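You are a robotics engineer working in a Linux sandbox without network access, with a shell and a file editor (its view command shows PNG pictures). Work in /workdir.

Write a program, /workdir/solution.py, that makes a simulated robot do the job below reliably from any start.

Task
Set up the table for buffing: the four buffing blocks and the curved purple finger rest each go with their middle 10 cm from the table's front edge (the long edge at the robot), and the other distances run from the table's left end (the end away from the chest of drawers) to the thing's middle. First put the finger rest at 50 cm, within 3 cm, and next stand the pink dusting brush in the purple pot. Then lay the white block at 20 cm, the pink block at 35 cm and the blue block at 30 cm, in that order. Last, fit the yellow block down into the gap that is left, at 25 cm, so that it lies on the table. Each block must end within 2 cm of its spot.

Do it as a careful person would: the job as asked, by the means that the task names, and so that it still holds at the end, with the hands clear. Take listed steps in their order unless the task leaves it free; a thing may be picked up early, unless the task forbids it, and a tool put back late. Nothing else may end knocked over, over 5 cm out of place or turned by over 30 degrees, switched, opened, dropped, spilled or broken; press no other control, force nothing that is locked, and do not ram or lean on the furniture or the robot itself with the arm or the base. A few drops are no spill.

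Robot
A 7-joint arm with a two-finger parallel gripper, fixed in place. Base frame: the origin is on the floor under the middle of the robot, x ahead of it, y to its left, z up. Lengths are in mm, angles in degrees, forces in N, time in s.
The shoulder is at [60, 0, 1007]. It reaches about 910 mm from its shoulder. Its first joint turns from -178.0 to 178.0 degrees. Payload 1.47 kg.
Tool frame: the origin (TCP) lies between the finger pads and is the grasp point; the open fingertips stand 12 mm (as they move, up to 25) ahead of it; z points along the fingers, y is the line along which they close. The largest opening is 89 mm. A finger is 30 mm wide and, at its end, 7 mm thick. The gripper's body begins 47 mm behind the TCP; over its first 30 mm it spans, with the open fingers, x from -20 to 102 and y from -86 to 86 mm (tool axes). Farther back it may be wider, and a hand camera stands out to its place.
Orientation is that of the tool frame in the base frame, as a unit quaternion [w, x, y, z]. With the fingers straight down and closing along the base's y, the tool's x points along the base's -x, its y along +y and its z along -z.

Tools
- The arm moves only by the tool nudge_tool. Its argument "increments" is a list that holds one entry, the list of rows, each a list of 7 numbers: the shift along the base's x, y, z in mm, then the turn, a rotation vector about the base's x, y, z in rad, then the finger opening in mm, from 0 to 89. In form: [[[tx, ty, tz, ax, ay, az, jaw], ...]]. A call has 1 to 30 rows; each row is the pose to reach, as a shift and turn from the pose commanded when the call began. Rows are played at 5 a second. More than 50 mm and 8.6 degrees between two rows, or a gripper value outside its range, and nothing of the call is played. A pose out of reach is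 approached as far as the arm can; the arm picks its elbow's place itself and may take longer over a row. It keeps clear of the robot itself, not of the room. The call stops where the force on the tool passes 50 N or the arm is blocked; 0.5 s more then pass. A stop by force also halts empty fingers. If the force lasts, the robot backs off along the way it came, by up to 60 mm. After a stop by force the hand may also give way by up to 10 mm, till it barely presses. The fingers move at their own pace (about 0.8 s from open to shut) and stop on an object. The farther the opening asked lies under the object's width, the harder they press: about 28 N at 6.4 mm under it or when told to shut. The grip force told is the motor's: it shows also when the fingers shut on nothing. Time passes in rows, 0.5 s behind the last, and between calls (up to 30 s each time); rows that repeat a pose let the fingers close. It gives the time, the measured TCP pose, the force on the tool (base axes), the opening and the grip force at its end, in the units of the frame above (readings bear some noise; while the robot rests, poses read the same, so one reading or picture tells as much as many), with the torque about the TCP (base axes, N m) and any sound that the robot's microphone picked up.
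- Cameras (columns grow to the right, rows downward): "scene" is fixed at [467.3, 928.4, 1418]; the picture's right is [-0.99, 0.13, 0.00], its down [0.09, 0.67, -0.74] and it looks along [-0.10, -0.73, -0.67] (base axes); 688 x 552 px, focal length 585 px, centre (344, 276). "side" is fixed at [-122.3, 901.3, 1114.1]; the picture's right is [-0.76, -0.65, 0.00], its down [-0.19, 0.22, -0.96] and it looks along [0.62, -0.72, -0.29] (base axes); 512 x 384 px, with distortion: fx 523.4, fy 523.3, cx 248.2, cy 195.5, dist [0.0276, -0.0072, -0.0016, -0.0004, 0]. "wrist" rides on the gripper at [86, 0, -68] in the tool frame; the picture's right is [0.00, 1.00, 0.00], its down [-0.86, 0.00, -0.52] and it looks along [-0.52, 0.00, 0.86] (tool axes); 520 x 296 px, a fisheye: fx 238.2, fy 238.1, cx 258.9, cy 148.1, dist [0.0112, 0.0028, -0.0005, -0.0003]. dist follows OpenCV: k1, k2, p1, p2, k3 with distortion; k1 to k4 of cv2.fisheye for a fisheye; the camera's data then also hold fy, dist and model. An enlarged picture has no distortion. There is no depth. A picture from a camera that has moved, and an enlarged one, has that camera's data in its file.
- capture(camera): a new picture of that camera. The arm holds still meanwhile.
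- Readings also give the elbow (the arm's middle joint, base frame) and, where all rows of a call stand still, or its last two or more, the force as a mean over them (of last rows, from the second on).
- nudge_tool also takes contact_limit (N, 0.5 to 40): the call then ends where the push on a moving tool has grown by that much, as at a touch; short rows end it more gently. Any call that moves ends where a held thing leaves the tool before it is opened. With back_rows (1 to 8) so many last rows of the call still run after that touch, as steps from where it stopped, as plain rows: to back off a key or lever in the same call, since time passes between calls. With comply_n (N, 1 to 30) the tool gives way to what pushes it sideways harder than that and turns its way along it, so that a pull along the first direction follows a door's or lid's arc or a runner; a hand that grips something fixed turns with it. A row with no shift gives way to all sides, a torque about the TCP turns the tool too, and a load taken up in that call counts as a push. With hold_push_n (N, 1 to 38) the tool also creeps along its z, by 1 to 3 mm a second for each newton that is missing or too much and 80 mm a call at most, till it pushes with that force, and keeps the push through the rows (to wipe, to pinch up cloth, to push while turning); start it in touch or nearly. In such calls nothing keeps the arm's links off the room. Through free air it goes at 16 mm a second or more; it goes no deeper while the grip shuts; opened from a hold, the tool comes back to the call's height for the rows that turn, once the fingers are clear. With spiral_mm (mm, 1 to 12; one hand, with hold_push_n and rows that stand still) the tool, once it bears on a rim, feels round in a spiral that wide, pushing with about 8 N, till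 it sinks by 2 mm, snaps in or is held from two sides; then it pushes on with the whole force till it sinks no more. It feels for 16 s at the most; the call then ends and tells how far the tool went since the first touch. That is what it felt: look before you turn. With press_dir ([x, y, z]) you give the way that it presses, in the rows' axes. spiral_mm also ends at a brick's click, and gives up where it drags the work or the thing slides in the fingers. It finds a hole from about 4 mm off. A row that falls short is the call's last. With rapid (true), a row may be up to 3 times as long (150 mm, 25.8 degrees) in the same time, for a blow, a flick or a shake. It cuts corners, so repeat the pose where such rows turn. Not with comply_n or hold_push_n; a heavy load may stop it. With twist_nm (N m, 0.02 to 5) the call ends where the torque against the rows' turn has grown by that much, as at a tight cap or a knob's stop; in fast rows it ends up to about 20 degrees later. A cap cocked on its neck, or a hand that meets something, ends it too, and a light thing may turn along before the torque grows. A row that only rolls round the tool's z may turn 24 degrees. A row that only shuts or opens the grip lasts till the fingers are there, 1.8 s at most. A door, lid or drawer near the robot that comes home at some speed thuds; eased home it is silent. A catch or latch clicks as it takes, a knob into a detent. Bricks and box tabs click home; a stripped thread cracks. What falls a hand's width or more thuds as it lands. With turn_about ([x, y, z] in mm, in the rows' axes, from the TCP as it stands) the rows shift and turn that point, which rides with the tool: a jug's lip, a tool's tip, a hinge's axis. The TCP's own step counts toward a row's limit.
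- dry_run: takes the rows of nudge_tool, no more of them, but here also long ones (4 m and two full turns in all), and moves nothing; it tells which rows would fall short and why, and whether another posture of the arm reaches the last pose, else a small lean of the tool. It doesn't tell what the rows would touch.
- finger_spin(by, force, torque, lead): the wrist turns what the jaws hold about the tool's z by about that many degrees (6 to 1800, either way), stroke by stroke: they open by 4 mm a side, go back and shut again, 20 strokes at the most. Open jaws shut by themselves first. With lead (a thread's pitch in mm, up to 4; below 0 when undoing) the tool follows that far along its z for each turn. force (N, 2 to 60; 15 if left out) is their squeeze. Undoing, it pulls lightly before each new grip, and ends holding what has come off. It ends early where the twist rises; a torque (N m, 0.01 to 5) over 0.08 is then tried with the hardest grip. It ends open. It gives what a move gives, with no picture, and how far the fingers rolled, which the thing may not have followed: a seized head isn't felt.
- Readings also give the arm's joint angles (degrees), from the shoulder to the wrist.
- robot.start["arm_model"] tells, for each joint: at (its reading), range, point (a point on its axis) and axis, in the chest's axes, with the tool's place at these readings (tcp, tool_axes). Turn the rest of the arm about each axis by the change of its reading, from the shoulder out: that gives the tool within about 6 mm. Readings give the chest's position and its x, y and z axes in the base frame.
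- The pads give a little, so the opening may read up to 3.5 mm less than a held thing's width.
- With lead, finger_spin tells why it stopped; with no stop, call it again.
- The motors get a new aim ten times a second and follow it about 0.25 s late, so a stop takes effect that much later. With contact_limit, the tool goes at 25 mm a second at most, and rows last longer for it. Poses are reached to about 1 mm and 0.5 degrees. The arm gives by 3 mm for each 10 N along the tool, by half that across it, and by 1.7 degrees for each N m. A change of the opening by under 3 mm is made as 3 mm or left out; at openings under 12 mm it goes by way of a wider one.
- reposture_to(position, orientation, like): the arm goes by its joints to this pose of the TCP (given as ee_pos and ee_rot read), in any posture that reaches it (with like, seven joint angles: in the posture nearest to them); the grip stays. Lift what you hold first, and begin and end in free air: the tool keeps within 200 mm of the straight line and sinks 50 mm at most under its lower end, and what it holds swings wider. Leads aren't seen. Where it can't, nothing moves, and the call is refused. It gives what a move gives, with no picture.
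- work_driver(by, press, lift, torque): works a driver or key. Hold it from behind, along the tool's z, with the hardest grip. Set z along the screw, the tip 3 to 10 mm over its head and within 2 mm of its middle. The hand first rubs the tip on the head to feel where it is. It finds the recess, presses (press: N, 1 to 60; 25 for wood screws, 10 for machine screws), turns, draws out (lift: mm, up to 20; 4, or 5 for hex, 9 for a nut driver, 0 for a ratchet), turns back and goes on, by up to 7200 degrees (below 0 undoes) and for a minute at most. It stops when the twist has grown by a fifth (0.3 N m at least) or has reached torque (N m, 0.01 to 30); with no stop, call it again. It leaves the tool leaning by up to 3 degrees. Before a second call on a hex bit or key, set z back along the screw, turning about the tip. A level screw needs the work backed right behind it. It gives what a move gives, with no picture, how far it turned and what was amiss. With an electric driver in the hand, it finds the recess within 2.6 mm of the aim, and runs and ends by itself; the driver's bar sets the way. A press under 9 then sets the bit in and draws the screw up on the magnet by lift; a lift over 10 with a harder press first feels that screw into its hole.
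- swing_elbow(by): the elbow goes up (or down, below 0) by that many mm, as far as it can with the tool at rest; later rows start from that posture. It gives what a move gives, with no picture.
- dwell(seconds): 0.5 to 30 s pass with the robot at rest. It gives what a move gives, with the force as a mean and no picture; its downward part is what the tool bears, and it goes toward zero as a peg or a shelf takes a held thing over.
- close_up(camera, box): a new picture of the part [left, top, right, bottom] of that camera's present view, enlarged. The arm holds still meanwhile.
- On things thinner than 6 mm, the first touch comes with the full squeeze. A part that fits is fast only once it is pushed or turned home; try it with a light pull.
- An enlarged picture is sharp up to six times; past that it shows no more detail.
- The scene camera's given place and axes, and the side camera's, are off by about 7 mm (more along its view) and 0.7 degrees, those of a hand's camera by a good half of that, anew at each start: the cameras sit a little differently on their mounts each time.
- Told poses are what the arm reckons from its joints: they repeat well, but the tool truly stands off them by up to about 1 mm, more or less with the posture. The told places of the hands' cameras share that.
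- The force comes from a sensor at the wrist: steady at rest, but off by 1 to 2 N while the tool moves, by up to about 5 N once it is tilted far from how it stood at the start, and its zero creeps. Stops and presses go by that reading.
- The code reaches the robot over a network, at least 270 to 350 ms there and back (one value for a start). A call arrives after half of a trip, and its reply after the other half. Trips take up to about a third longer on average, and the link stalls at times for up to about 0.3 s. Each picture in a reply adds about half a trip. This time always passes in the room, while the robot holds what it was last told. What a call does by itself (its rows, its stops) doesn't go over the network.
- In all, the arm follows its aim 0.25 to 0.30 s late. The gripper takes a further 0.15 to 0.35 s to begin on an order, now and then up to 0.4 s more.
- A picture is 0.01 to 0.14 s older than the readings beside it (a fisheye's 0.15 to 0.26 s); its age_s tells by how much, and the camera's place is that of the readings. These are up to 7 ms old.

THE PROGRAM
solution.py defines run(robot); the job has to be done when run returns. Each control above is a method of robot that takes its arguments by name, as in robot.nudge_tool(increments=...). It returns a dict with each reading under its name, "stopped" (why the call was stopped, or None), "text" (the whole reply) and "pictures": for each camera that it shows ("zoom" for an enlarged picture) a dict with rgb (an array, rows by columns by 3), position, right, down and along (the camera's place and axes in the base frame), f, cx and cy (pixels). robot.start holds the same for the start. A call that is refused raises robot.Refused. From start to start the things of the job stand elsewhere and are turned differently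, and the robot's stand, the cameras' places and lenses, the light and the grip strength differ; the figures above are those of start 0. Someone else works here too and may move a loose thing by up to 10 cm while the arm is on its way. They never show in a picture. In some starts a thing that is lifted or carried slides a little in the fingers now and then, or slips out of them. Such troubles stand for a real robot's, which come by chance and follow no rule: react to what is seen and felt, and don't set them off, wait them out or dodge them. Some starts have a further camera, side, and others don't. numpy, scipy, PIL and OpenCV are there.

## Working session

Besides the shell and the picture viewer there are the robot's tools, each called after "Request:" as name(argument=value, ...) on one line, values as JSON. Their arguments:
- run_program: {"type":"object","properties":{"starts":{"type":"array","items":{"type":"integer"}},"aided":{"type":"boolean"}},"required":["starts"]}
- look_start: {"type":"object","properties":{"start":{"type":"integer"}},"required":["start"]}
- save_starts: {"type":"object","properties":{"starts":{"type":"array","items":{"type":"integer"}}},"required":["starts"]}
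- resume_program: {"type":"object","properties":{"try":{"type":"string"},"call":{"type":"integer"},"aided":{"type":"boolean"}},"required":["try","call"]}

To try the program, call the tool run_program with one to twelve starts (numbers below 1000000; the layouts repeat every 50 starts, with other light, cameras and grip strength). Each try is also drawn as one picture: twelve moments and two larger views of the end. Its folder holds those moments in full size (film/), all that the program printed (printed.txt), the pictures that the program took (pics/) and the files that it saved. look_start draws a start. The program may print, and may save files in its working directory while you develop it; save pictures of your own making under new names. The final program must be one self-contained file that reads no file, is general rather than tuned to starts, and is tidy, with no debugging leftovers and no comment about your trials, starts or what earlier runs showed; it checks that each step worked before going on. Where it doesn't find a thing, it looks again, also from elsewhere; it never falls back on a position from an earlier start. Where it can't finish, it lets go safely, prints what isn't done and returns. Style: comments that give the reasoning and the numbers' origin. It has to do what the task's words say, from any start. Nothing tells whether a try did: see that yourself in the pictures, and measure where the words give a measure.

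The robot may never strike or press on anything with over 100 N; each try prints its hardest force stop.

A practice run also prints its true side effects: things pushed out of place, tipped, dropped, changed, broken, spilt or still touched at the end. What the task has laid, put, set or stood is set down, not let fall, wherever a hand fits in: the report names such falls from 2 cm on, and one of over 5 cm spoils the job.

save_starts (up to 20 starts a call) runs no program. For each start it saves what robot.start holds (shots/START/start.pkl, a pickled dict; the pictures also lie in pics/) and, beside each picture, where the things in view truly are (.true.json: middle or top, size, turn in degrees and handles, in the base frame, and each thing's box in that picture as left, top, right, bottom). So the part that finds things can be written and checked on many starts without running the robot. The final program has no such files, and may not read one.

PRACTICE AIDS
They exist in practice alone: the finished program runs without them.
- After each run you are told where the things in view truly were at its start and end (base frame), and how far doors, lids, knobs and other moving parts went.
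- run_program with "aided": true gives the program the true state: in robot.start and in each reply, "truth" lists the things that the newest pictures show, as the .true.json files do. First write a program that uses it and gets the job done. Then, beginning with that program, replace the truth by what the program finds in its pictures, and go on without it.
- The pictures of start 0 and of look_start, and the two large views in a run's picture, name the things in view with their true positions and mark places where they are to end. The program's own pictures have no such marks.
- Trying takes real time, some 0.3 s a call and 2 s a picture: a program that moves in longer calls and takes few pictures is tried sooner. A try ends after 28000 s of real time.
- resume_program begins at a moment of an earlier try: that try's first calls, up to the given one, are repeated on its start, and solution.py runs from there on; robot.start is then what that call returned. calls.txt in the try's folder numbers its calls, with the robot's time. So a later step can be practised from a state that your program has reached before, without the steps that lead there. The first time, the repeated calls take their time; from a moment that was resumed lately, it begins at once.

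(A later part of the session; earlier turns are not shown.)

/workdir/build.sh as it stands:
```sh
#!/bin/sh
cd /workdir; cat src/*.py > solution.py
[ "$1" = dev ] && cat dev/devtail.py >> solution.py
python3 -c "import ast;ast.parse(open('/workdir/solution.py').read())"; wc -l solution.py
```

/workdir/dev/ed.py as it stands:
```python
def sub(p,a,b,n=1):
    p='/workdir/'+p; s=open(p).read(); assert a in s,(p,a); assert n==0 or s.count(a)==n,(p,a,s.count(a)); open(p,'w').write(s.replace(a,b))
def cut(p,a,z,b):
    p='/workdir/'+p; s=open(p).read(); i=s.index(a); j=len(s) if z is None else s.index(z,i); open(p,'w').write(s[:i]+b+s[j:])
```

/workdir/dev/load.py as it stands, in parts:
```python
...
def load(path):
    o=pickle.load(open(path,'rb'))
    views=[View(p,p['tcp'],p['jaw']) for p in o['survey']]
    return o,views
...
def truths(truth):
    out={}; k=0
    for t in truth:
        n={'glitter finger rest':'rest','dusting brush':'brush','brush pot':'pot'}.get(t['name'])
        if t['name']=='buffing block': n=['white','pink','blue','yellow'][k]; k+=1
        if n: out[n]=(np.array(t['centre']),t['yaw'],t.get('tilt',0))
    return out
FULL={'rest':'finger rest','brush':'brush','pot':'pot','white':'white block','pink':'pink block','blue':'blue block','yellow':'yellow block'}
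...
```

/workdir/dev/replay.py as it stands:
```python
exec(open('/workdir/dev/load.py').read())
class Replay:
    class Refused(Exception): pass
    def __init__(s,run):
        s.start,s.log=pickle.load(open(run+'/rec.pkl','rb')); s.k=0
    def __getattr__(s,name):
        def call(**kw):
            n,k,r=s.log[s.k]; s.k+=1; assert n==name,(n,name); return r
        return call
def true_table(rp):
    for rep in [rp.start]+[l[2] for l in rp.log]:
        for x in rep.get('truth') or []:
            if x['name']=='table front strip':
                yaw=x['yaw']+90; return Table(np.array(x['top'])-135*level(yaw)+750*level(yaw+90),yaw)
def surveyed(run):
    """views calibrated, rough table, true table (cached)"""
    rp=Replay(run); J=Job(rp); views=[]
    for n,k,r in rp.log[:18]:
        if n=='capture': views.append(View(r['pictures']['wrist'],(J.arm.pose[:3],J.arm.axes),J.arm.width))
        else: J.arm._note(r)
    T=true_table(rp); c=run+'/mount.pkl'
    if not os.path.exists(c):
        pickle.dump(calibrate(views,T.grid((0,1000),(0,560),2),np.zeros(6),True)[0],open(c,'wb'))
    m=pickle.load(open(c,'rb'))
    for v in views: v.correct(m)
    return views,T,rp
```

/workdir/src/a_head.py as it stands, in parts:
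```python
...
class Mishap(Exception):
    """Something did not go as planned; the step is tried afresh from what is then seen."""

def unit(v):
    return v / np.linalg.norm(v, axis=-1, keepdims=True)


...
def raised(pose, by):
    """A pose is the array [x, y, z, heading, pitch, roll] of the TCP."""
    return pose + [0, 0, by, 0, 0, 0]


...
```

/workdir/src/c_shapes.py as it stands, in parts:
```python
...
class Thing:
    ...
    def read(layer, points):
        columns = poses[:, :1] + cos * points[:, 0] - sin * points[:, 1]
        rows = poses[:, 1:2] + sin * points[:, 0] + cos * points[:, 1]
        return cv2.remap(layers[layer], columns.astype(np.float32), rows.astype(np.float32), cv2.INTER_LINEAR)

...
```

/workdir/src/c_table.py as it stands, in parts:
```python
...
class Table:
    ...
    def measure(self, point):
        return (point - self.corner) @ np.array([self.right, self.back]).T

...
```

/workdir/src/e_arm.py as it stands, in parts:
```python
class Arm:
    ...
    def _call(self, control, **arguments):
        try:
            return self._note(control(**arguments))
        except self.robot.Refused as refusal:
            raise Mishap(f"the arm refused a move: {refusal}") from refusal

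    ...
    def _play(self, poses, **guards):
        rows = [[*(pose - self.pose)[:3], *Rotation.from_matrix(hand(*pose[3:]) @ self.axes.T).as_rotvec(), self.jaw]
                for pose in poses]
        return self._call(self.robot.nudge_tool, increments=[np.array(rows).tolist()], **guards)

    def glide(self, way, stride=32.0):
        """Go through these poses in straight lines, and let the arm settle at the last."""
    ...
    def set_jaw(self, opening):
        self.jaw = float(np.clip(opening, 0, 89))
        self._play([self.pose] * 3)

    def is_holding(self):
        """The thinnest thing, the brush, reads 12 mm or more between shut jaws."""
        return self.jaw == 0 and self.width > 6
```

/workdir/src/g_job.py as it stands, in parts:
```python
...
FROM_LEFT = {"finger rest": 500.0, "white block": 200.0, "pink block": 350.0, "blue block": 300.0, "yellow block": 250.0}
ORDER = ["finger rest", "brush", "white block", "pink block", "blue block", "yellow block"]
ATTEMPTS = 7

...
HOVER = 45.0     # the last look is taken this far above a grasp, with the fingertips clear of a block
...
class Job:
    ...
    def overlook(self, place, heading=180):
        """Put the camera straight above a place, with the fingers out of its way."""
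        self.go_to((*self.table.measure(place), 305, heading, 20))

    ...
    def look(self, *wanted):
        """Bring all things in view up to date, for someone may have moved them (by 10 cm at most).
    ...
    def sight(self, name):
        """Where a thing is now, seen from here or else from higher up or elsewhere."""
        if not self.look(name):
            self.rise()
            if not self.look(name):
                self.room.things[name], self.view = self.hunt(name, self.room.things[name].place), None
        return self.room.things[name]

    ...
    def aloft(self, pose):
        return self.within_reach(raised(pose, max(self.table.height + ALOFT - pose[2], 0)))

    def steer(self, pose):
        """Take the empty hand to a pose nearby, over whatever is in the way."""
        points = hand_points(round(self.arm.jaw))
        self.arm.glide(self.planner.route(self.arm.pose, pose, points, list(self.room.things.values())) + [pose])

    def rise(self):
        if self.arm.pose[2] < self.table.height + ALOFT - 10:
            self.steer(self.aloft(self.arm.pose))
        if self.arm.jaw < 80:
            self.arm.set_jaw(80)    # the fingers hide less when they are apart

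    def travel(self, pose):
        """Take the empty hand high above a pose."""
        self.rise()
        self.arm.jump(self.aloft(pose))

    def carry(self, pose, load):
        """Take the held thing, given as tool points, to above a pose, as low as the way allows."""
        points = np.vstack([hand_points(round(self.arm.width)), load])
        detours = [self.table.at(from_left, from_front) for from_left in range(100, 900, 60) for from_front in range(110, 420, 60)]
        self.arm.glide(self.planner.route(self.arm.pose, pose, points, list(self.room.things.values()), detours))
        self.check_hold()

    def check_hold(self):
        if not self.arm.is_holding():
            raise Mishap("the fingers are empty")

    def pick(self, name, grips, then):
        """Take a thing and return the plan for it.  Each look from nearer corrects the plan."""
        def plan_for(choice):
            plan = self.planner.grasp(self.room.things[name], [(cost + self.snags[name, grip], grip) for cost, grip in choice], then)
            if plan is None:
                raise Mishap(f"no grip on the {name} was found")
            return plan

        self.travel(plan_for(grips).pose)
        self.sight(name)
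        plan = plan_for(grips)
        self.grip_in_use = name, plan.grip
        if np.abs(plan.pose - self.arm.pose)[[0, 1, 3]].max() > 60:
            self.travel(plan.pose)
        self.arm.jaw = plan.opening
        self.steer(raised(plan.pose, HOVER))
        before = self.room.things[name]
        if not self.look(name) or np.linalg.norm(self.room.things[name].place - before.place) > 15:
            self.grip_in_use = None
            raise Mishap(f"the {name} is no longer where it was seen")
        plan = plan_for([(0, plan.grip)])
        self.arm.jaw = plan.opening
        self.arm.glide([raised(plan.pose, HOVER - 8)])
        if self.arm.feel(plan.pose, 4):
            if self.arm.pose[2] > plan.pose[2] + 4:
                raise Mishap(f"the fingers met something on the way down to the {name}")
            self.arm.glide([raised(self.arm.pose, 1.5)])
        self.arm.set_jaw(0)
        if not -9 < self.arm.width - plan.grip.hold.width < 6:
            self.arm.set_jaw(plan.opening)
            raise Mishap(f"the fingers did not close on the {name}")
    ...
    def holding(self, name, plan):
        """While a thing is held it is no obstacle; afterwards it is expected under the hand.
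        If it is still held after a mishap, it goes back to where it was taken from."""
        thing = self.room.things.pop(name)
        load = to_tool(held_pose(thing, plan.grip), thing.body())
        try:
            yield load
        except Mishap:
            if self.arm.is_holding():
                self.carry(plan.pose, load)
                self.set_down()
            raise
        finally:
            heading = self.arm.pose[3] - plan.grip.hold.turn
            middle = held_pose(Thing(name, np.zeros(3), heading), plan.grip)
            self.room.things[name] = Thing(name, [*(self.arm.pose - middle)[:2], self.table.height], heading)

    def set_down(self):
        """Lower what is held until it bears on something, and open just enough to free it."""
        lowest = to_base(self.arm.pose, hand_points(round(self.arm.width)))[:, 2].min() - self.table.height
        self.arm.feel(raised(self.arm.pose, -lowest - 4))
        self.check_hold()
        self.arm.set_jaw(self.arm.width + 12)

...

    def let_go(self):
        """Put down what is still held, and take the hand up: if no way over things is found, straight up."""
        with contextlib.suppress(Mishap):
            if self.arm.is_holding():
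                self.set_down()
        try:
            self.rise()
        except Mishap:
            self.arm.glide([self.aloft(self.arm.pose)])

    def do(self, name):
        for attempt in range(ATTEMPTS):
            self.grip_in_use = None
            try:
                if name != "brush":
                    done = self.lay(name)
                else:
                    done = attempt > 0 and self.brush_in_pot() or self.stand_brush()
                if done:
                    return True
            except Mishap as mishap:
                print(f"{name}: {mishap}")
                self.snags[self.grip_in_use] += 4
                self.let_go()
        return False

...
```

Request:
run_program(starts=[136,177,135,143,102,121], aided=true)

```text
start 136: the program ran to its end; ended at 344 s after 143 calls; force stops 0; side effects: none; picture: runs/013_start136/film.png
truly, at the start (base frame, mm): glitter finger rest middle [558.0, 32.0, 771.0], turned -5.0 degrees; table front strip top [375.0, 100.0, 760.0], turned -90.0 degrees; dusting brush middle [712.0, 502.0, 770.0], turned 83.0 degrees; brush pot middle [554.0, 424.0, 800.0], turned -178.0 degrees; buffing block middle [464.0, 638.0, 772.0], turned 0.0 degrees; buffing block middle [480.0, 238.0, 772.0], turned 0.0 degrees; buffing block middle [498.0, 482.0, 772.0], turned 0.0 degrees; buffing block middle [469.0, 529.0, 772.0], turned 0.0 degrees; lilac powder lid middle [625.0, 325.0, 788.0], turned -75.0 degrees; lilac powder jar middle [625.0, 325.0, 775.0], turned -75.0 degrees; dip base brush cap middle [710.0, 182.0, 809.0], turned -49.0 degrees; dip base bottle middle [704.0, 182.0, 795.0], turned -49.0 degrees; desk lamp head middle [795.0, 257.0, 1230.0], turned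 to 0.0 degrees (shut -45.0, open 45.0); white powder lid middle [715.0, 335.0, 788.0], turned -65.0 degrees; top coat brush cap middle [709.0, 100.0, 809.0], turned -60.0 degrees; activator brush cap middle [733.0, 140.0, 809.0], turned -96.0 degrees
truly, at the end (base frame, mm): glitter finger rest middle [336.0, 345.0, 771.0], turned -2.0 degrees; table front strip top [375.0, 100.0, 760.0], turned -90.0 degrees; dusting brush middle [544.0, 435.0, 823.0], turned -57.0 degrees; brush pot middle [554.0, 424.0, 800.0], turned -177.0 degrees; buffing block middle [337.0, 645.0, 772.0], turned 0.0 degrees; buffing block middle [341.0, 495.0, 772.0], turned 0.0 degrees; buffing block middle [338.0, 545.0, 772.0], turned 0.0 degrees; buffing block middle [338.0, 596.0, 772.0], turned 0.0 degrees; left table drawer middle [446.0, 500.0, 662.0], slid to 0.0 (shut 0.0, open 300.0); sanding bit middle [615.0, 541.0, 783.0], turned to 0.0 degrees (shut 0.0, open 360.0); drill switch middle [615.0, 632.0, 794.0], slid to -0.0 (shut 0.0, open 8.0); cordless nail drill middle [615.0, 620.0, 783.0], turned -90.0 degrees; drill cradle middle [615.0, 620.0, 771.0], turned -90.0 degrees; lilac powder lid middle [625.0, 325.0, 788.0], turned -75.0 degrees; lilac powder jar middle [625.0, 325.0, 775.0], turned -75.0 degrees; soak bowl middle [580.0, 775.0, 782.0], turned -90.0 degrees
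truly, parts that move: desk lamp head turns from -45 (shut) to 45 (open) degrees: 0 at the start, 0 to 0 on the way, 0 at the end; left table drawer slides from 0 (shut) to 300 (open) mm: 0 at the start, 0 to 0 on the way, 0 at the end; sanding bit turns from 0 (shut) to 360 (open) degrees: 0 at the start, 0 to 0 on the way, 0 at the end; drill switch slides from 0 (shut) to 8 (open) mm: -0 at the start, -0 to -0 on the way, -0 at the end; dust collector switch turns from -12 (shut) to 12 (open) degrees: -12 at the start, -12 to -12 on the way, -12 at the end
The table is set up.
clock 342.8 cpu 42

start 177: the program ran to its end; ended at 376 s after 161 calls; force stops 0; side effects: none; picture: runs/013_start177/film.png
truly, at the start (base frame, mm): glitter finger rest middle [196.0, -552.0, 771.0], turned -142.0 degrees; table front strip top [100.0, -325.0, 760.0], turned 180.0 degrees; dusting brush middle [502.0, -662.0, 770.0], turned -7.0 degrees; brush pot middle [444.0, -581.0, 800.0], turned 164.0 degrees; buffing block middle [772.0, -418.0, 772.0], turned -90.0 degrees; buffing block middle [260.0, -430.0, 772.0], turned -90.0 degrees; buffing block middle [481.0, -430.0, 772.0], turned -90.0 degrees; buffing block middle [548.0, -406.0, 772.0], turned -90.0 degrees
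truly, at the end (base frame, mm): glitter finger rest middle [346.0, -290.0, 771.0], turned -122.0 degrees; table front strip top [100.0, -325.0, 760.0], turned 180.0 degrees; dusting brush middle [459.0, -573.0, 823.0], turned 33.0 degrees; brush pot middle [444.0, -581.0, 800.0], turned 164.0 degrees; buffing block middle [649.0, -287.0, 772.0], turned -89.0 degrees; buffing block middle [499.0, -289.0, 772.0], turned -90.0 degrees; buffing block middle [549.0, -290.0, 772.0], turned -90.0 degrees; buffing block middle [598.0, -289.0, 772.0], turned -90.0 degrees; left table drawer middle [500.0, -396.0, 662.0], slid to 0.0 (shut 0.0, open 300.0); sanding bit middle [541.0, -565.0, 783.0], turned to 0.0 degrees (shut 0.0, open 360.0); drill switch middle [632.0, -565.0, 794.0], slid to -0.0 (shut 0.0, open 8.0); cordless nail drill middle [620.0, -565.0, 783.0], turned 180.0 degrees; drill cradle middle [620.0, -565.0, 771.0], turned 180.0 degrees; lilac powder lid middle [325.0, -575.0, 788.0], turned -165.0 degrees; soak bowl middle [775.0, -530.0, 782.0], turned 180.0 degrees; lilac powder jar middle [325.0, -575.0, 775.0], turned -165.0 degrees
truly, parts that move: left table drawer slides from 0 (shut) to 300 (open) mm: 0 at the start, 0 to 0 on the way, 0 at the end; sanding bit turns from 0 (shut) to 360 (open) degrees: 0 at the start, 0 to 0 on the way, 0 at the end; drill switch slides from 0 (shut) to 8 (open) mm: -0 at the start, -0 to -0 on the way, -0 at the end; dust collector switch turns from -12 (shut) to 12 (open) degrees: -12 at the start, -12 to -12 on the way, -12 at the end
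pink block: the pink block is no longer where it was seen
The table is set up.
clock 375.3 cpu 40

start 135: the program ran to its end; ended at 411 s after 171 calls; force stops 0; side effects: none; picture: runs/013_start135/film.png
truly, at the start (base frame, mm): glitter finger rest middle [555.0, 60.0, 771.0], turned -105.0 degrees; table front strip top [325.0, 0.0, 760.0], turned -90.0 degrees; dusting brush middle [662.0, 402.0, 770.0], turned 83.0 degrees; brush pot middle [537.0, 328.0, 800.0], turned 94.0 degrees; buffing block middle [437.0, 585.0, 772.0], turned 0.0 degrees; buffing block middle [442.0, 140.0, 772.0], turned 0.0 degrees; buffing block middle [437.0, 371.0, 772.0], turned 0.0 degrees; buffing block middle [413.0, 417.0, 772.0], turned 0.0 degrees; desk lamp head middle [745.0, 157.0, 1230.0], turned to 0.0 degrees (shut -45.0, open 45.0); lilac powder lid middle [575.0, 225.0, 788.0], turned -75.0 degrees; dip base brush cap middle [660.0, 82.0, 809.0], turned -49.0 degrees; top coat brush cap middle [659.0, 0.0, 809.0], turned -60.0 degrees; lilac powder jar middle [575.0, 225.0, 775.0], turned -75.0 degrees; dip base bottle middle [654.0, 82.0, 795.0], turned -49.0 degrees; activator brush cap middle [683.0, 40.0, 809.0], turned -96.0 degrees
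truly, at the end (base frame, mm): glitter finger rest middle [290.0, 244.0, 771.0], turned -52.0 degrees; table front strip top [325.0, 0.0, 760.0], turned -90.0 degrees; dusting brush middle [526.0, 331.0, 821.0], turned 152.0 degrees; brush pot middle [537.0, 328.0, 800.0], turned 95.0 degrees; buffing block middle [290.0, 547.0, 772.0], turned 0.0 degrees; buffing block middle [290.0, 397.0, 772.0], turned 0.0 degrees; buffing block middle [292.0, 446.0, 772.0], turned -180.0 degrees; buffing block middle [290.0, 497.0, 772.0], turned 0.0 degrees; left table drawer middle [396.0, 400.0, 662.0], slid to 0.0 (shut 0.0, open 300.0); sanding bit middle [565.0, 441.0, 783.0], turned to 0.0 degrees (shut 0.0, open 360.0); drill switch middle [565.0, 532.0, 794.0], slid to -0.0 (shut 0.0, open 8.0); cordless nail drill middle [565.0, 520.0, 783.0], turned -90.0 degrees; drill cradle middle [565.0, 520.0, 771.0], turned -90.0 degrees; lilac powder lid middle [575.0, 225.0, 788.0], turned -75.0 degrees; lilac powder jar middle [575.0, 225.0, 775.0], turned -75.0 degrees; soak bowl middle [530.0, 675.0, 782.0], turned -90.0 degrees
truly, parts that move: desk lamp head turns from -45 (shut) to 45 (open) degrees: 0 at the start, 0 to 0 on the way, 0 at the end; left table drawer slides from 0 (shut) to 300 (open) mm: 0 at the start, 0 to 0 on the way, 0 at the end; sanding bit turns from 0 (shut) to 360 (open) degrees: 0 at the start, 0 to 0 on the way, 0 at the end; drill switch slides from 0 (shut) to 8 (open) mm: -0 at the start, -0 to -0 on the way, -0 at the end; dust collector switch turns from -12 (shut) to 12 (open) degrees: -12 at the start, -12 to -12 on the way, -12 at the end
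blue block: the blue block is no longer where it was seen
blue block: the blue block is no longer where it was seen
blue block: the blue block is no longer where it was seen
blue block: the blue block is no longer where it was seen
blue block: the blue block is no longer where it was seen
The table is set up.
clock 410.9 cpu 55

start 143: the program ran to its end; ended at 334 s after 145 calls; force stops 0; side effects: none; picture: runs/013_start143/film.png
truly, at the start (base frame, mm): glitter finger rest middle [560.0, 130.0, 771.0], turned 56.0 degrees; table front strip top [325.0, 50.0, 760.0], turned -90.0 degrees; dusting brush middle [662.0, 452.0, 770.0], turned 83.0 degrees; brush pot middle [552.0, 408.0, 800.0], turned -176.0 degrees; buffing block middle [420.0, 701.0, 772.0], turned 0.0 degrees; buffing block middle [417.0, 229.0, 772.0], turned 0.0 degrees; buffing block middle [412.0, 388.0, 772.0], turned 0.0 degrees; buffing block middle [420.0, 501.0, 772.0], turned 0.0 degrees; emery board middle [330.0, -100.0, 762.0], turned -90.0 degrees; dip base brush cap middle [660.0, 132.0, 809.0], turned -49.0 degrees; lilac powder lid middle [575.0, 275.0, 788.0], turned -75.0 degrees; top coat brush cap middle [659.0, 50.0, 809.0], turned -60.0 degrees; dip base bottle middle [654.0, 132.0, 795.0], turned -49.0 degrees; activator brush cap middle [683.0, 90.0, 809.0], turned -96.0 degrees; lilac powder jar middle [575.0, 275.0, 775.0], turned -75.0 degrees; top coat bottle middle [653.0, 50.0, 795.0], turned -60.0 degrees
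truly, at the end (base frame, mm): glitter finger rest middle [291.0, 296.0, 771.0], turned 55.0 degrees; table front strip top [325.0, 50.0, 760.0], turned -90.0 degrees; dusting brush middle [547.0, 412.0, 818.0], turned 112.0 degrees; brush pot middle [552.0, 408.0, 800.0], turned -176.0 degrees; buffing block middle [291.0, 596.0, 772.0], turned 0.0 degrees; buffing block middle [291.0, 446.0, 772.0], turned 0.0 degrees; buffing block middle [291.0, 496.0, 772.0], turned 0.0 degrees; buffing block middle [290.0, 547.0, 772.0], turned 0.0 degrees; sanding bit middle [565.0, 491.0, 783.0], turned to 0.0 degrees (shut 0.0, open 360.0); drill switch middle [565.0, 582.0, 794.0], slid to -0.0 (shut 0.0, open 8.0); cordless nail drill middle [565.0, 570.0, 783.0], turned -90.0 degrees; drill cradle middle [565.0, 570.0, 771.0], turned -90.0 degrees; lilac powder lid middle [575.0, 275.0, 788.0], turned -75.0 degrees; lilac powder jar middle [575.0, 275.0, 775.0], turned -75.0 degrees; soak bowl middle [530.0, 725.0, 782.0], turned -90.0 degrees
truly, parts that move: sanding bit turns from 0 (shut) to 360 (open) degrees: 0 at the start, 0 to 0 on the way, 0 at the end; drill switch slides from 0 (shut) to 8 (open) mm: -0 at the start, -0 to -0 on the way, -0 at the end; dust collector switch turns from -12 (shut) to 12 (open) degrees: -12 at the start, -12 to -12 on the way, -12 at the end; collector fan turns from 0 (shut) to 360 (open) degrees: -0 at the start, -0 to -0 on the way, -0 at the end
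finger rest: the finger rest is no longer where it was seen
The table is set up.
clock 333.2 cpu 37

start 102: the program ran to its end; ended at 428 s after 183 calls; force stops 0; side effects: none; picture: runs/013_start102/film.png
truly, at the start (base frame, mm): glitter finger rest middle [525.0, 69.0, 771.0], turned -178.0 degrees; table front strip top [325.0, 50.0, 760.0], turned -90.0 degrees; dusting brush middle [662.0, 452.0, 770.0], turned 83.0 degrees; brush pot middle [550.0, 380.0, 800.0], turned -90.0 degrees; buffing block middle [412.0, 700.0, 772.0], turned 0.0 degrees; buffing block middle [422.0, 219.0, 772.0], turned 0.0 degrees; buffing block middle [445.0, 424.0, 772.0], turned 0.0 degrees; buffing block middle [405.0, 490.0, 772.0], turned 0.0 degrees
truly, at the end (base frame, mm): glitter finger rest middle [293.0, 297.0, 771.0], turned -151.0 degrees; table front strip top [325.0, 50.0, 760.0], turned -90.0 degrees; dusting brush middle [538.0, 391.0, 823.0], turned 132.0 degrees; brush pot middle [550.0, 380.0, 800.0], turned -90.0 degrees; buffing block middle [290.0, 596.0, 772.0], turned 0.0 degrees; buffing block middle [290.0, 445.0, 772.0], turned 1.0 degrees; buffing block middle [290.0, 496.0, 772.0], turned 0.0 degrees; buffing block middle [290.0, 545.0, 772.0], turned 0.0 degrees; sanding bit middle [565.0, 491.0, 783.0], turned to 0.0 degrees (shut 0.0, open 360.0); drill switch middle [565.0, 582.0, 794.0], slid to -0.0 (shut 0.0, open 8.0); cordless nail drill middle [565.0, 570.0, 783.0], turned -90.0 degrees; drill cradle middle [565.0, 570.0, 771.0], turned -90.0 degrees; lilac powder lid middle [575.0, 275.0, 788.0], turned -75.0 degrees; lilac powder jar middle [575.0, 275.0, 775.0], turned -75.0 degrees;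 soak bowl middle [530.0, 725.0, 782.0], turned -90.0 degrees
truly, parts that move: sanding bit turns from 0 (shut) to 360 (open) degrees: 0 at the start, 0 to 0 on the way, 0 at the end; drill switch slides from 0 (shut) to 8 (open) mm: -0 at the start, -0 to -0 on the way, -0 at the end; dust collector switch turns from -12 (shut) to 12 (open) degrees: -12 at the start, -12 to -12 on the way, -12 at the end; collector fan turns from 0 (shut) to 360 (open) degrees: -0 at the start, -0 to -0 on the way, -0 at the end
finger rest: the finger rest is no longer where it was seen
finger rest: stopped in row 11: the held thing left the tool; the commanded pose is now the measured one
finger rest: stopped in row 20: the held thing left the tool; the commanded pose is now the measured one
finger rest: stopped in row 17: the held thing left the tool; the commanded pose is now the measured one
The table is set up.
clock 427.8 cpu 40

start 121: the program ran to its end; ended at 336 s after 141 calls; force stops 0; side effects: none; picture: runs/013_start121/film.png
truly, at the start (base frame, mm): glitter finger rest middle [550.0, 113.0, 771.0], turned -33.0 degrees; table front strip top [325.0, 50.0, 760.0], turned -90.0 degrees; dusting brush middle [662.0, 452.0, 770.0], turned 83.0 degrees; brush pot middle [584.0, 398.0, 800.0], turned 33.0 degrees; buffing block middle [418.0, 635.0, 772.0], turned 0.0 degrees; buffing block middle [442.0, 178.0, 772.0], turned 0.0 degrees; buffing block middle [434.0, 312.0, 772.0], turned 0.0 degrees; buffing block middle [422.0, 530.0, 772.0], turned 0.0 degrees; desk lamp head middle [745.0, 207.0, 1230.0], turned to 0.0 degrees (shut -45.0, open 45.0); gold-stand nail tip middle [486.0, -166.0, 796.0], turned -28.0 degrees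; emery board middle [330.0, -100.0, 762.0], turned -90.0 degrees; top coat brush cap middle [659.0, 50.0, 809.0], turned -60.0 degrees; matte top coat brush cap middle [658.0, -32.0, 808.0], turned -68.0 degrees; gold tip stand middle [485.0, -165.0, 777.0], turned -28.0 degrees; dip base brush cap middle [660.0, 133.0, 809.0], turned -49.0 degrees; base coat gel brush cap middle [604.0, -2.0, 769.0], turned 15.0 degrees
truly, at the end (base frame, mm): glitter finger rest middle [291.0, 295.0, 771.0], turned -34.0 degrees; table front strip top [325.0, 50.0, 760.0], turned -90.0 degrees; dusting brush middle [596.0, 387.0, 823.0], turned -41.0 degrees; brush pot middle [584.0, 398.0, 800.0], turned 33.0 degrees; buffing block middle [289.0, 597.0, 772.0], turned 0.0 degrees; buffing block middle [289.0, 447.0, 772.0], turned 0.0 degrees; buffing block middle [290.0, 498.0, 772.0], turned 0.0 degrees; buffing block middle [291.0, 547.0, 772.0], turned 0.0 degrees; sanding bit middle [565.0, 491.0, 783.0], turned to 0.0 degrees (shut 0.0, open 360.0); drill switch middle [565.0, 582.0, 794.0], slid to -0.0 (shut 0.0, open 8.0); cordless nail drill middle [565.0, 570.0, 783.0], turned -90.0 degrees; drill cradle middle [565.0, 570.0, 771.0], turned -90.0 degrees; lilac powder lid middle [575.0, 275.0, 788.0], turned -75.0 degrees; lilac powder jar middle [575.0, 275.0, 775.0], turned -75.0 degrees; soak bowl middle [530.0, 725.0, 782.0], turned -90.0 degrees
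truly, parts that move: desk lamp head turns from -45 (shut) to 45 (open) degrees: 0 at the start, 0 to 0 on the way, 0 at the end; sanding bit turns from 0 (shut) to 360 (open) degrees: 0 at the start, 0 to 0 on the way, 0 at the end; drill switch slides from 0 (shut) to 8 (open) mm: -0 at the start, -0 to -0 on the way, -0 at the end; dust collector switch turns from -12 (shut) to 12 (open) degrees: -12 at the start, -12 to -12 on the way, -12 at the end; collector fan turns from 0 (shut) to 360 (open) degrees: -0 at the start, -0 to -0 on the way, -0 at the end
The table is set up.
clock 335.2 cpu 37
```

```bash
cd /workdir && cat > dev/lg.sh <<'EOF'
#!/bin/sh
# lg.sh RUN fromcall tocall : compact log
awk -v a=$2 -v b=$3 '/^[0-9]+ /{k=$1} k>=a && k<=b' /workdir/runs/$1*/log.txt | sed -E "s/nudge_tool \{\}/n/; s/nudge_tool \{'contact_limit': 3.0\}/feel/; s/reposture_to \{\} rows/jump/; s/ F \[[^]]*\]//; s/ elb [0-9]+//; s/hold=Hold//; s/^ +/ /; s/; the commanded pose is now the measured one//" | cut -c1-190 | awk '/^[0-9]/{printf "\n%s",$0;next}{printf " |%s",$0}'
EOF
chmod +x dev/lg.sh; grep -an "let_go" runs/013_start135/log.txt | head -1; grep -a -B8 -m1 "let_go" runs/013_start135/log.txt | cut -c1-60 | grep -a "^[0-9]"; dev/lg.sh 013_start135 118 150
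```

```text
181:    let_go RECOVERED (0.0s)
109 nudge_tool {} rows 12 265.6 [419.6, 370.6, 833.8] w 33.4
111 nudge_tool {} rows 12 269.4 [419.6, 370.2, 970.0] w 33.4
112 nudge_tool {} rows 3 271.7 [419.6, 370.2, 969.8] w 80.2 

118 n rows 3 286.3 [437.8, 370.0, 970.7] w 80.6 j [41, 11, 4, 103, -1, 66, -135]   | let_go RECOVERED (0.0s)
119 jump  288.9 [437.8, 369.9, 969.6] w 80.6 j [41, 11, 4, 103, -1, 66, -135]   | look ('blue block',) | True | blue block uv[376 247] h-1 s0.84 err[ 1.  -0.6] -0.7 | yellow block uv[330 224] h-1 s0.60 err[ 1.6 -0.7] -1.0 | filled pot uv[420 348] h-0 s0.44 err[ 1.5 -1.3] -0.1 (0.2s)
121 n rows 12 294.5 [420.3, 370.6, 834.1] w 34.6 j [44, 19, 2, 116, -1, 45, -132]   | look ('blue block',) | False (0.1s)
123 n rows 12 298.4 [420.1, 370.9, 969.1] w 34.6 j [43, 9, 4, 106, -1, 65, -132]  
124 n rows 3 300.6 [420.4, 370.7, 970.2] w 79.4 j [42, 9, 4, 106, -1, 66, -132]   | let_go RECOVERED (0.0s)
125 jump  303.1 [420.4, 370.7, 970.2] w 79.4 j [42, 9, 4, 106, -1, 66, -133]   | look ('blue block',) | True | blue block uv[376 248] h-0 s0.85 err[ 1.4 -0.5] -0.4 | yellow block uv[330 222] h-0 s0.58 err[ 0.1 -0.7] -0.4 | filled pot uv[418 350] h-1 s0.36 err[4.  0.3] 0.4 (0.2s)
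127 n rows 12 308.9 [438.3, 369.8, 833.3] w 33.4 j [43, 21, 1, 113, 0, 46, -135]   | look ('blue block',) | False (0.1s)
129 n rows 12 312.8 [437.9, 370.6, 969.8] w 33.4 j [42, 11, 3, 103, 0, 66, -135]  
130 n rows 3 315.1 [437.8, 370.6, 969.7] w 79.4 j [42, 11, 3, 103, 0, 66, -135]   | let_go RECOVERED (0.0s)
131 jump  317.4 [438.8, 370.4, 969.7] w 79.4 j [42, 11, 3, 103, -1, 66, -135]   | look ('blue block',) | True | blue block uv[376 247] h-0 s0.85 err[ 0.8 -0.6] -0.1 | yellow block uv[330 223] h-0 s0.61 err[ 0.4 -0.9] -0.3 | filled pot uv[419 348] h-1 s0.42 err[ 2.3 -0.6] 0.1 (0.2s)
133 n rows 12 323.3 [419.2, 370.4, 833.5] w 33.8 j [42, 19, 4, 116, -2, 45, -133]   | look ('blue block',) | False (0.1s)
135 n rows 12 327.1 [419.5, 370.8, 970.2] w 33.8 j [40, 9, 6, 105, -1, 66, -133]  
136 n rows 3 329.6 [419.5, 370.7, 970.0] w 80.6 j [40, 9, 6, 105, -1, 66, -133]   | let_go RECOVERED (0.0s)
137 jump  332.0 [419.5, 370.7, 970.0] w 80.6 j [40, 9, 6, 105, -1, 66, -133]   | look ('blue block',) | True | blue block uv[376 247] h-1 s0.86 err[ 1.  -0.6] -0.5 | yellow block uv[330 222] h0 s0.62 err[ 0. -1.] 0.1 | filled pot uv[420 348] h-1 s0.40 err[ 2.4 -1. ] 0.3 (0.2s)
139 n rows 12 338.0 [435.9, 370.5, 836.2] w 34.6 j [47, 16, 0, 122, -16, 34, -121]   | look ('blue block',) | True | blue block uv[375 247] h-1 s0.42 err[0.9 0.2] -0.5 | yellow block uv[329 225] h-0 s0.36 err[2.5 0.6] -0.2 (0.2s)
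141 n rows 3 340.2 [436.3, 370.8, 828.1] w 34.6 j [47, 17, -1, 122, -16, 34, -120]  
142 feel rows 11 343.2 [435.5, 371.0, 790.7] w 34.6 j [48, 22, -1, 123, -18, 28, -118]  
143 n rows 3 345.1 [435.4, 371.1, 790.8] w 24.7 j [47, 22, -1, 123, -18, 28, -118]  HELD block tool[ 2.  1. 18.] h13 tilt 0 | pick blue block cost 18.0 Grip((along=0, turn=0, width=25, cost=0.0), pitch=-12, skew=0) open 34 pose [436. 371. 791. 360. -12.   0.] width 24.7 (3.0s) | route len 31 top 71 lift 40 (0.9s)
144 n rows 26 352.1 [328.0, 369.2, 831.5] w 24.7 j [62, 16, -10, 119, 8, 57, 16]  HELD block tool[ 3. -0. 18.] h53 tilt 0
145 n rows 7 354.4 [292.8, 445.4, 830.7] w 24.7 j [67, 21, -9, 113, 17, 54, 47]  HELD block tool[ 2. -1. 18.] h53 tilt 0 | look () | True (0.0s)
147 feel rows 17 358.9 [293.8, 445.6, 790.8] w 24.7 j [68, 25, -10, 114, 19, 49, 45] stopped in row 16: TOUCH HELD block tool[ 2. -0. 18.] h13 tilt 0
148 n rows 3 360.8 [293.8, 445.6, 790.8] w 36.9 j [68, 25, -10, 114, 19, 49, 45]  
149 n rows 4 362.4 [292.8, 445.6, 845.7] w 36.9 j [69, 20, -11, 112, 17, 56, 48]   | look ('blue block',) | True | white block uv[202 100] h-0 s1.04 err[ 0.9 -3. ] -0.4 | blue block uv[302 103] h-180 s0.79 err[ 1.5 -2.1] 0.2 (0.4s)
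```

```bash
cd /workdir && dev/lg.sh 013_start102 26 75 | sed -E 's/\| (pink|blue|white|yellow) block[^|]*//g'
```

```text
26 n rows 3 61.5 [268.1, 298.8, 997.0] w 79.6 j [51, -22, 4, 133, 2, 68, 54]  
27 jump  66.5 [523.9, 60.9, 969.9] w 79.6 j [5, 7, -1, 106, 7, 76, -147]   | look ('finger rest',) | True | finger rest uv[728 332] h-122 s1.10 err[-0.1 -0.4] 0.4 (0.1s)
29 jump  71.7 [521.4, 63.7, 969.6] w 79.6 j [11, -1, -3, 117, 0, 63, 40]  
30 n rows 12 75.6 [522.3, 63.0, 833.2] w 58.9 j [10, 11, -3, 128, 1, 42, 38]   | look ('finger rest',) | True | finger rest uv[674 386] h-120 s0.71 err[-0.9 -0.3] 1.6 (0.1s)
32 n rows 12 79.4 [522.4, 62.6, 969.5] w 58.9 j [10, 0, -2, 117, 0, 64, 39]  
33 n rows 3 81.4 [522.4, 62.6, 969.4] w 79.6 j [10, 0, -2, 117, 0, 64, 39]   | let_go RECOVERED (0.0s)
34 jump  86.0 [575.3, 117.6, 969.6] w 79.6 j [12, 11, 1, 103, 0, 66, -138]   | look ('finger rest',) | True | finger rest uv[675 386] h-121 s0.83 err[-0.2 -1.8] -0.1 (0.1s)
36 n rows 12 90.3 [575.4, 115.8, 833.4] w 58.9 j [13, 21, -1, 114, 0, 46, -136]   | look ('finger rest',) | True | finger rest uv[675 388] h-121 s0.74 err[ 1.3 -2. ] 0.2 (0.1s)
38 n rows 3 92.3 [577.2, 115.9, 824.9] w 58.9 j [13, 22, -1, 113, 0, 45, -136]  
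39 feel rows 11 95.3 [577.4, 115.3, 788.3] w 58.5 j [13, 26, 0, 114, 0, 40, -136]  
40 n rows 3 97.4 [577.4, 115.4, 788.5] w 33.1 j [13, 26, 0, 114, 0, 40, -137]  HELD finger rest tool[ 1.  7. 18.] h11 tilt 0 | pick finger rest cost 12.6 Grip((along=6, turn=90, width=33, cost=0), pitch=0, skew=0) open 59 pose [577. 116. 788. 329.   0.   0.] width 33.1 (0.4s) | route len 25 top 70 lift 41 (0.9s)
41 n rows 26 101.1 [429.3, 137.7, 803.8] w 21.1 j [16, 3, 4, 144, -1, 32, -129] stopped in row 11: the held thing left the tool HELD finger rest tool[-6. 11. 33.] h11 tilt 0 | route len 10 top 73 lift 29 (0.5s)
42 n rows 12 104.9 [576.5, 115.9, 830.1] w 20.7 j [11, 21, 2, 113, -1, 46, -136]  HELD finger rest tool[-7. 11. 33.] h37 tilt 0
43 feel rows 18 108.0 [577.0, 116.1, 804.1] w 20.7 j [11, 24, 2, 114, -1, 42, -136] stopped in row 11: TOUCH HELD finger rest tool[-6. 11. 33.] h11 tilt 0
44 n rows 3 110.0 [577.1, 116.1, 804.1] w 32.8 j [11, 24, 2, 114, -1, 42, -136]  
45 n rows 14 113.6 [576.7, 116.3, 969.8] w 32.8 j [10, 11, 3, 102, -1, 66, -136]  
46 n rows 3 115.8 [576.7, 116.3, 969.6] w 80.0 j [10, 11, 3, 102, -1, 66, -136]   | let_go RECOVERED (0.0s)
47 jump  117.2 [574.7, 117.3, 969.7] w 80.0 j [13, 5, 4, 113, -11, 54, -127]   | look ('finger rest',) | True | finger rest uv[676 396] h-117 s0.78 err[ 0.8 -1.4] 0.3 (0.1s)
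49 n rows 12 121.5 [583.4, 117.0, 835.6] w 59.3 j [15, 18, 0, 121, -14, 34, -128]   | look ('finger rest',) | True | finger rest uv[676 398] h-119 s0.81 err[ 1.8 -2. ] -1.5 (0.1s)
51 n rows 3 123.6 [584.5, 115.6, 827.4] w 59.3 j [15, 18, -1, 121, -15, 32, -125]  
52 feel rows 11 126.6 [585.3, 116.0, 791.4] w 59.3 j [15, 23, -1, 121, -16, 28, -123]  
53 n rows 3 128.7 [585.5, 116.1, 791.8] w 33.5 j [15, 23, -1, 121, -16, 28, -124]  HELD finger rest tool[ 2.  7. 21.] h11 tilt 0 | pick finger rest cost 5.0 Grip((along=6, turn=90, width=33, cost=0), pitch=-12, skew=0) open 59 pose [585. 116. 791. 332. -12.   0.] width 33.5 (0.5s) | route len 25 top 146 lift 114 (0.9s)
54 n rows 26 134.4 [378.9, 146.9, 808.7] w 0.0 j [22, -7, 6, 157, -23, 27, -92] stopped in row 20: the held thing left the tool HELD finger rest tool[ 0. 12. 39.] h11 tilt 0
55 n rows 13 135.6 [379.7, 145.8, 844.5] w 0.0 j [24, -14, 5, 156, -18, 34, -97] stopped in row 3: the held thing left the tool HELD finger rest tool[ 9. 12. 73.] h11 tilt 0
56 n rows 6 137.8 [379.3, 145.6, 969.9] w 0.0 j [27, -27, 4, 144, -11, 59, -105]  HELD finger rest tool[ 35.  11. 196.] h11 tilt 0 | let_go RECOVERED (0.0s)
57 n rows 3 140.2 [379.3, 145.6, 969.7] w 80.3 j [27, -27, 4, 144, -11, 59, -105]  
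58 jump  142.4 [383.0, 143.5, 969.0] w 80.3 j [18, -17, 0, 134, 11, 71, -127]   | look ('finger rest',) | True | pot uv[417 360] h-93 s1.08 err[ 1.  -1.2] 0.0 | finger rest uv[646 200] h-98 s1.02 err[-0.8 -1.9] -1.6 (0.3s)
60 jump  147.3 [393.7, 144.0, 969.4] w 80.3 j [15, -12, 4, 128, 6, 75, 25]  
61 n rows 12 151.7 [394.5, 143.6, 835.4] w 59.3 j [15, 0, 5, 139, 7, 52, 23]   | look ('finger rest',) | True | finger rest uv[646 197] h-95 s0.74 err[-3.7 -2.4] 1.3 (0.2s)
63 n rows 3 153.8 [391.4, 142.9, 828.2] w 59.3 j [15, 1, 5, 140, 7, 51, 20]  
64 feel rows 11 156.8 [391.8, 144.5, 790.4] w 59.3 j [16, 6, 5, 141, 6, 44, 21]  
65 n rows 3 159.1 [391.9, 144.4, 790.6] w 34.3 j [16, 6, 5, 141, 6, 44, 21]  HELD finger rest tool[ 3. -7. 19.] h11 tilt 0 | pick finger rest cost 2.2 Grip((along=6, turn=-90, width=33, cost=0), pitch=-12, skew=0) open 59 pose [392. 143. 791. 175. -12.   0.] width 34.3 (0.6s) | route len 15 top 46 lift 15 (0.6s)
66 n rows 17 163.8 [292.0, 288.5, 806.0] w 20.3 j [27, 2, 19, 145, 17, 40, 52] stopped in row 17: the held thing left the tool HELD finger rest tool[  8. -11.  34.] h11 tilt 0 | route len 15 top 48 lift 2 (0.5s)
67 n rows 17 168.5 [391.9, 143.3, 807.4] w 19.5 j [15, 4, 6, 141, 7, 47, 20]  HELD finger rest tool[ 10. -11.  34.] h12 tilt 1
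68 feel rows 9 169.8 [392.2, 143.2, 807.3] w 19.5 j [15, 4, 6, 141, 6, 47, 21] stopped in row 2: TOUCH HELD finger rest tool[ 10. -11.  34.] h12 tilt 1
69 n rows 3 171.6 [392.0, 143.3, 807.2] w 31.2 j [15, 4, 6, 141, 7, 47, 20]  
70 n rows 14 175.2 [391.4, 143.2, 969.7] w 31.2 j [14, -12, 6, 128, 6, 75, 22]  
71 n rows 3 177.7 [391.4, 143.2, 969.7] w 79.6 j [14, -12, 6, 128, 6, 75, 22]   | let_go RECOVERED (0.0s)
72 jump  179.0 [395.2, 143.2, 970.2] w 79.6 j [13, -2, 4, 117, 9, 87, 20]   | look ('finger rest',) | True | finger rest uv[644 201] h-92 s0.59 err[-2.4 -2.6] 2.3 (0.1s)
74 n rows 12 183.4 [397.6, 144.7, 836.5] w 58.5 j [14, 9, 5, 127, 8, 66, 15]   | look ('finger rest',) | True | finger rest uv[644 201] h-91 s0.63 err[-3.3 -2.3] 3.0 (0.2s)
```

```bash
cd /workdir && cat > /tmp/e4.py <<'EOF'
exec(open('/workdir/dev/ed.py').read())
f='src/a_head.py'
sub(f,'''def unit(v):''','''class Slip(Mishap):
    """The held thing has slipped in or out of the fingers."""


def unit(v):''')
f='src/e_arm.py'
sub(f,'''        return self._call(self.robot.nudge_tool, increments=[np.array(rows).tolist()], **guards)
''','''        stopped = self._call(self.robot.nudge_tool, increments=[np.array(rows).tolist()], **guards)
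        if stopped and "left the tool" in stopped:
            raise Slip("it slipped in the fingers")
        return stopped
''')
f='src/g_job.py'
sub(f,"ATTEMPTS = 7","ATTEMPTS = 10")
sub(f,'''        """Where a thing is now, seen from here or else from higher up or elsewhere."""
        if not self.look(name):
            self.rise()
''','''        """Where a thing is now, seen from here, or else from straight above or from elsewhere."""
        if not self.look(name):
            self.overlook(self.room.things[name].place)
''')
sub(f,'''            raise Mishap("the fingers are empty")''','''            raise Slip("the fingers are empty")''')
cut(f,"        self.travel(plan_for(grips).pose)\n","        self.arm.glide([raised(plan.pose, HOVER - 8)])",'''        earlier = np.full(3, np.inf)
        for _ in range(4):
            self.travel(plan_for(grips).pose)
            sighted = self.sight(name).place
            plan = plan_for(grips)
            if np.abs(plan.pose - self.arm.pose)[[0, 1, 3]].max() > 60:
                self.travel(plan.pose)
            self.arm.jaw = max(plan.opening, 46)    # closer together, the fingers hide a block's sides
            self.steer(raised(plan.pose, HOVER))
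            # If it can't be made out from here, two sightings from higher up that agree will do.
            if math.dist(sighted, self.room.things[name].place if self.look(name) else earlier) < 15:
                break
            earlier = sighted
        else:
            raise Mishap(f"the {name} does not stay where it is seen")
        plan = plan_for([(0, plan.grip)])
        self.grip_in_use = name, plan.grip
        self.arm.jaw = plan.opening
''')
sub(f,"        self.arm.glide([raised(plan.pose, HOVER - 8)])","        self.arm.glide([raised(plan.pose, HOVER - 4), raised(plan.pose, HOVER - 8)])")
sub(f,'''        If it is still held after a mishap, it goes back to where it was taken from."""''','''        If it is still held firmly after a mishap, it goes back to where it was taken from."""''')
sub(f,'''        except Mishap:
            if self.arm.is_holding():
                self.carry(plan.pose, load)
''','''        except Mishap as mishap:
            if self.arm.is_holding() and not isinstance(mishap, Slip):
                self.carry(plan.pose, load)
''')
sub(f,'''                self.snags[self.grip_in_use] += 4
''','''                self.snags[self.grip_in_use] += 0 if isinstance(mishap, Slip) else 4
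''')
cut(f,"    def let_go(self):","    def do(self",'''    def let_go(self):
        """Put down what is still held, and take the hand up: if no way over things is found, straight up."""
        with contextlib.suppress(Mishap):
            if self.arm.is_holding():
                self.set_down()
        if self.arm.jaw == 0:
            self.arm.set_jaw(self.arm.width + 12)
        try:
            self.rise()
        except Mishap:
            self.arm.glide([self.aloft(self.arm.pose)])

''')
EOF
python3 /tmp/e4.py && ./build.sh dev; sed -n '/def set_down/,/def parking/p' src/g_job.py; grep -a "brush_in_pot" runs/01[23]_*/log.txt | cut -c1-80 | awk '{print $3,$5}' | tr '\n' ' '
```

```text
1344 solution.py
    def set_down(self):
        """Lower what is held until it bears on something, and open just enough to free it."""
        lowest = to_base(self.arm.pose, hand_points(round(self.arm.width)))[:, 2].min() - self.table.height
        self.arm.feel(raised(self.arm.pose, -lowest - 4))
        self.check_hold()
        self.arm.set_jaw(self.arm.width + 12)

    def parking(self, near, cost=0.0):
True 0.20 True 0.19 True 0.30 True 0.29 True 0.17 True 0.18 True 0.33 True 0.35 True 0.25 True 0.26 True 0.30 True 0.29 True 0.18 True 0.17 
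```

```bash
cd /workdir && python3 - <<'EOF'
exec(open('/workdir/dev/ed.py').read())
sub('src/e_arm.py','''        self._play([self.pose] * 3)
''','''        with contextlib.suppress(Slip):
            self._play([self.pose] * 3)
''')
EOF
cat > dev/moved.py <<'EOF'
import pickle,glob,sys,numpy as np
for run in sorted(sum([glob.glob('/workdir/runs/%s*'%a) for a in sys.argv[1:]],[])):
    try: start,log=pickle.load(open(run+'/rec.pkl','rb'))
    except Exception: continue
    known={}; tcp=np.array(start['ee_pos']); prev=tcp; held=0; out=[]
    for k,(n,kw,r) in enumerate([(0,0,start)]+log):
        if not isinstance(r,dict): continue
        if 'ee_pos' in r: prev,tcp=tcp,np.array(r['ee_pos']); held=max(held-1,0) if r['grasp_force']<10 else 3
        for t in r.get('truth') or []:
            key=(t['name'],tuple(t.get('size',[])) if t['name']!='buffing block' else t.get('id',t.get('colour',0))); c=np.array(t.get('centre',t.get('top',[0,0,0])))
            if t['name']=='buffing block':
                L=known.setdefault('B',[])
                if L and min(np.linalg.norm(c-x) for x in L)<8: continue
                new=len(L)>=4; L.append(c)
                if new and not held: out.append('%d block->%s tcp %s->%s'%(k,c.round(),prev.round(),tcp.round()))
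                continue
            key=t['name']
            if key in known and np.linalg.norm(known[key][0]-c)>4 and not (held and np.linalg.norm(c-tcp)<120): out.append('%d %s %s d%s yaw%.0f tcp %s->%s'%(k,key,known[key][0].round(),(c-known[key][0]).round(),t.get('yaw',0)-known[key][1],prev.round(),tcp.round()))
            known[key]=c,t.get('yaw',0)
    if out: print(run[-12:],' ; '.join(out)[:400])
EOF
python3 dev/moved.py 010 011 012 013
```

```text
s/010_start0 88 block->[388.  94. 772.] tcp [418. 156. 970.]->[417. 154. 836.]
011_start106 26 glitter finger rest [524. -80. 771.] d[-15.  65.   0.] yaw-3 tcp [522. -73. 970.]->[521. -72. 833.]
011_start110 26 glitter finger rest [519. -27. 771.] d[-74.  64.   0.] yaw7 tcp [526. -29. 969.]->[525. -30. 836.]
013_start102 30 glitter finger rest [525.  69. 771.] d[54. 54.  0.] yaw1 tcp [521.  64. 970.]->[522.  63. 833.]
013_start143 29 glitter finger rest [560. 130. 771.] d[16. 49.  0.] yaw-2 tcp [558. 137. 970.]->[556. 136. 834.]
013_start177 93 block->[ 194. -503.  772.] tcp [ 263. -429.  970.]->[ 261. -429.  834.]
```

```bash
cd /workdir && ./build.sh dev && cat > dev/score.py <<'EOF'
import sys
a=sys.argv[1:]; sys.argv=sys.argv[:1]
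exec(open('/workdir/dev/replay.py').read())
for run in sorted(sum([glob.glob('/workdir/runs/%s*'%x) for x in a],[])):
    rp=Replay(run); T=true_table(rp); L=open(run+'/log.txt').read()
    last={}
    for n,k,r in rp.log:
        if isinstance(r,dict) and r.get('truth'):
            t=truths(r['truth']); nb=sum(x['name']=='buffing block' for x in r['truth'])
            last.update(t if nb==4 else {k:v for k,v in t.items() if k in('rest','pot','brush')})
    e=[np.round(T.measure(last[k][0])-[FROM_LEFT[FULL[k]],100]).astype(int).tolist() for k in('rest','white','pink','blue','yellow') if k in last]
    print(run[-8:],*e,'brush z',last['brush'][0][2],'calls',len(rp.log),'hunts',L.count('hunt '),'unseen',L.count('False'),'rec',L.count('RECOVERED'),'maxlift',max([int(x.split('lift ')[1].split()[0]) for x in L.split('\n') if ' lift ' in x] or [0]),'TB' if 'Traceback' in L else '')
EOF
python3 dev/score.py 013
```

```text
1345 solution.py
start102 [3, 3] [4, 0] [5, 0] [4, 0] [5, 0] brush z 823.0 calls 183 hunts 0 unseen 0 rec 4 maxlift 114 
start121 [5, 1] [3, -1] [3, -1] [2, 0] [3, 1] brush z 823.0 calls 141 hunts 0 unseen 0 rec 0 maxlift 97 
start135 [6, 0] [3, 0] [3, 0] [4, 2] [3, 0] brush z 821.0 calls 171 hunts 0 unseen 5 rec 5 maxlift 97 
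start136 [5, -4] [5, -3] [5, 1] [5, -2] [4, -2] brush z 823.0 calls 143 hunts 1 unseen 3 rec 0 maxlift 103 
start143 [4, 1] [4, 1] [4, 1] [4, 1] [3, 0] brush z 818.0 calls 145 hunts 0 unseen 0 rec 1 maxlift 101 
start177 [4, 0] [1, -3] [1, -1] [1, 0] [2, -1] brush z 823.0 calls 161 hunts 0 unseen 1 rec 1 maxlift 101 
```

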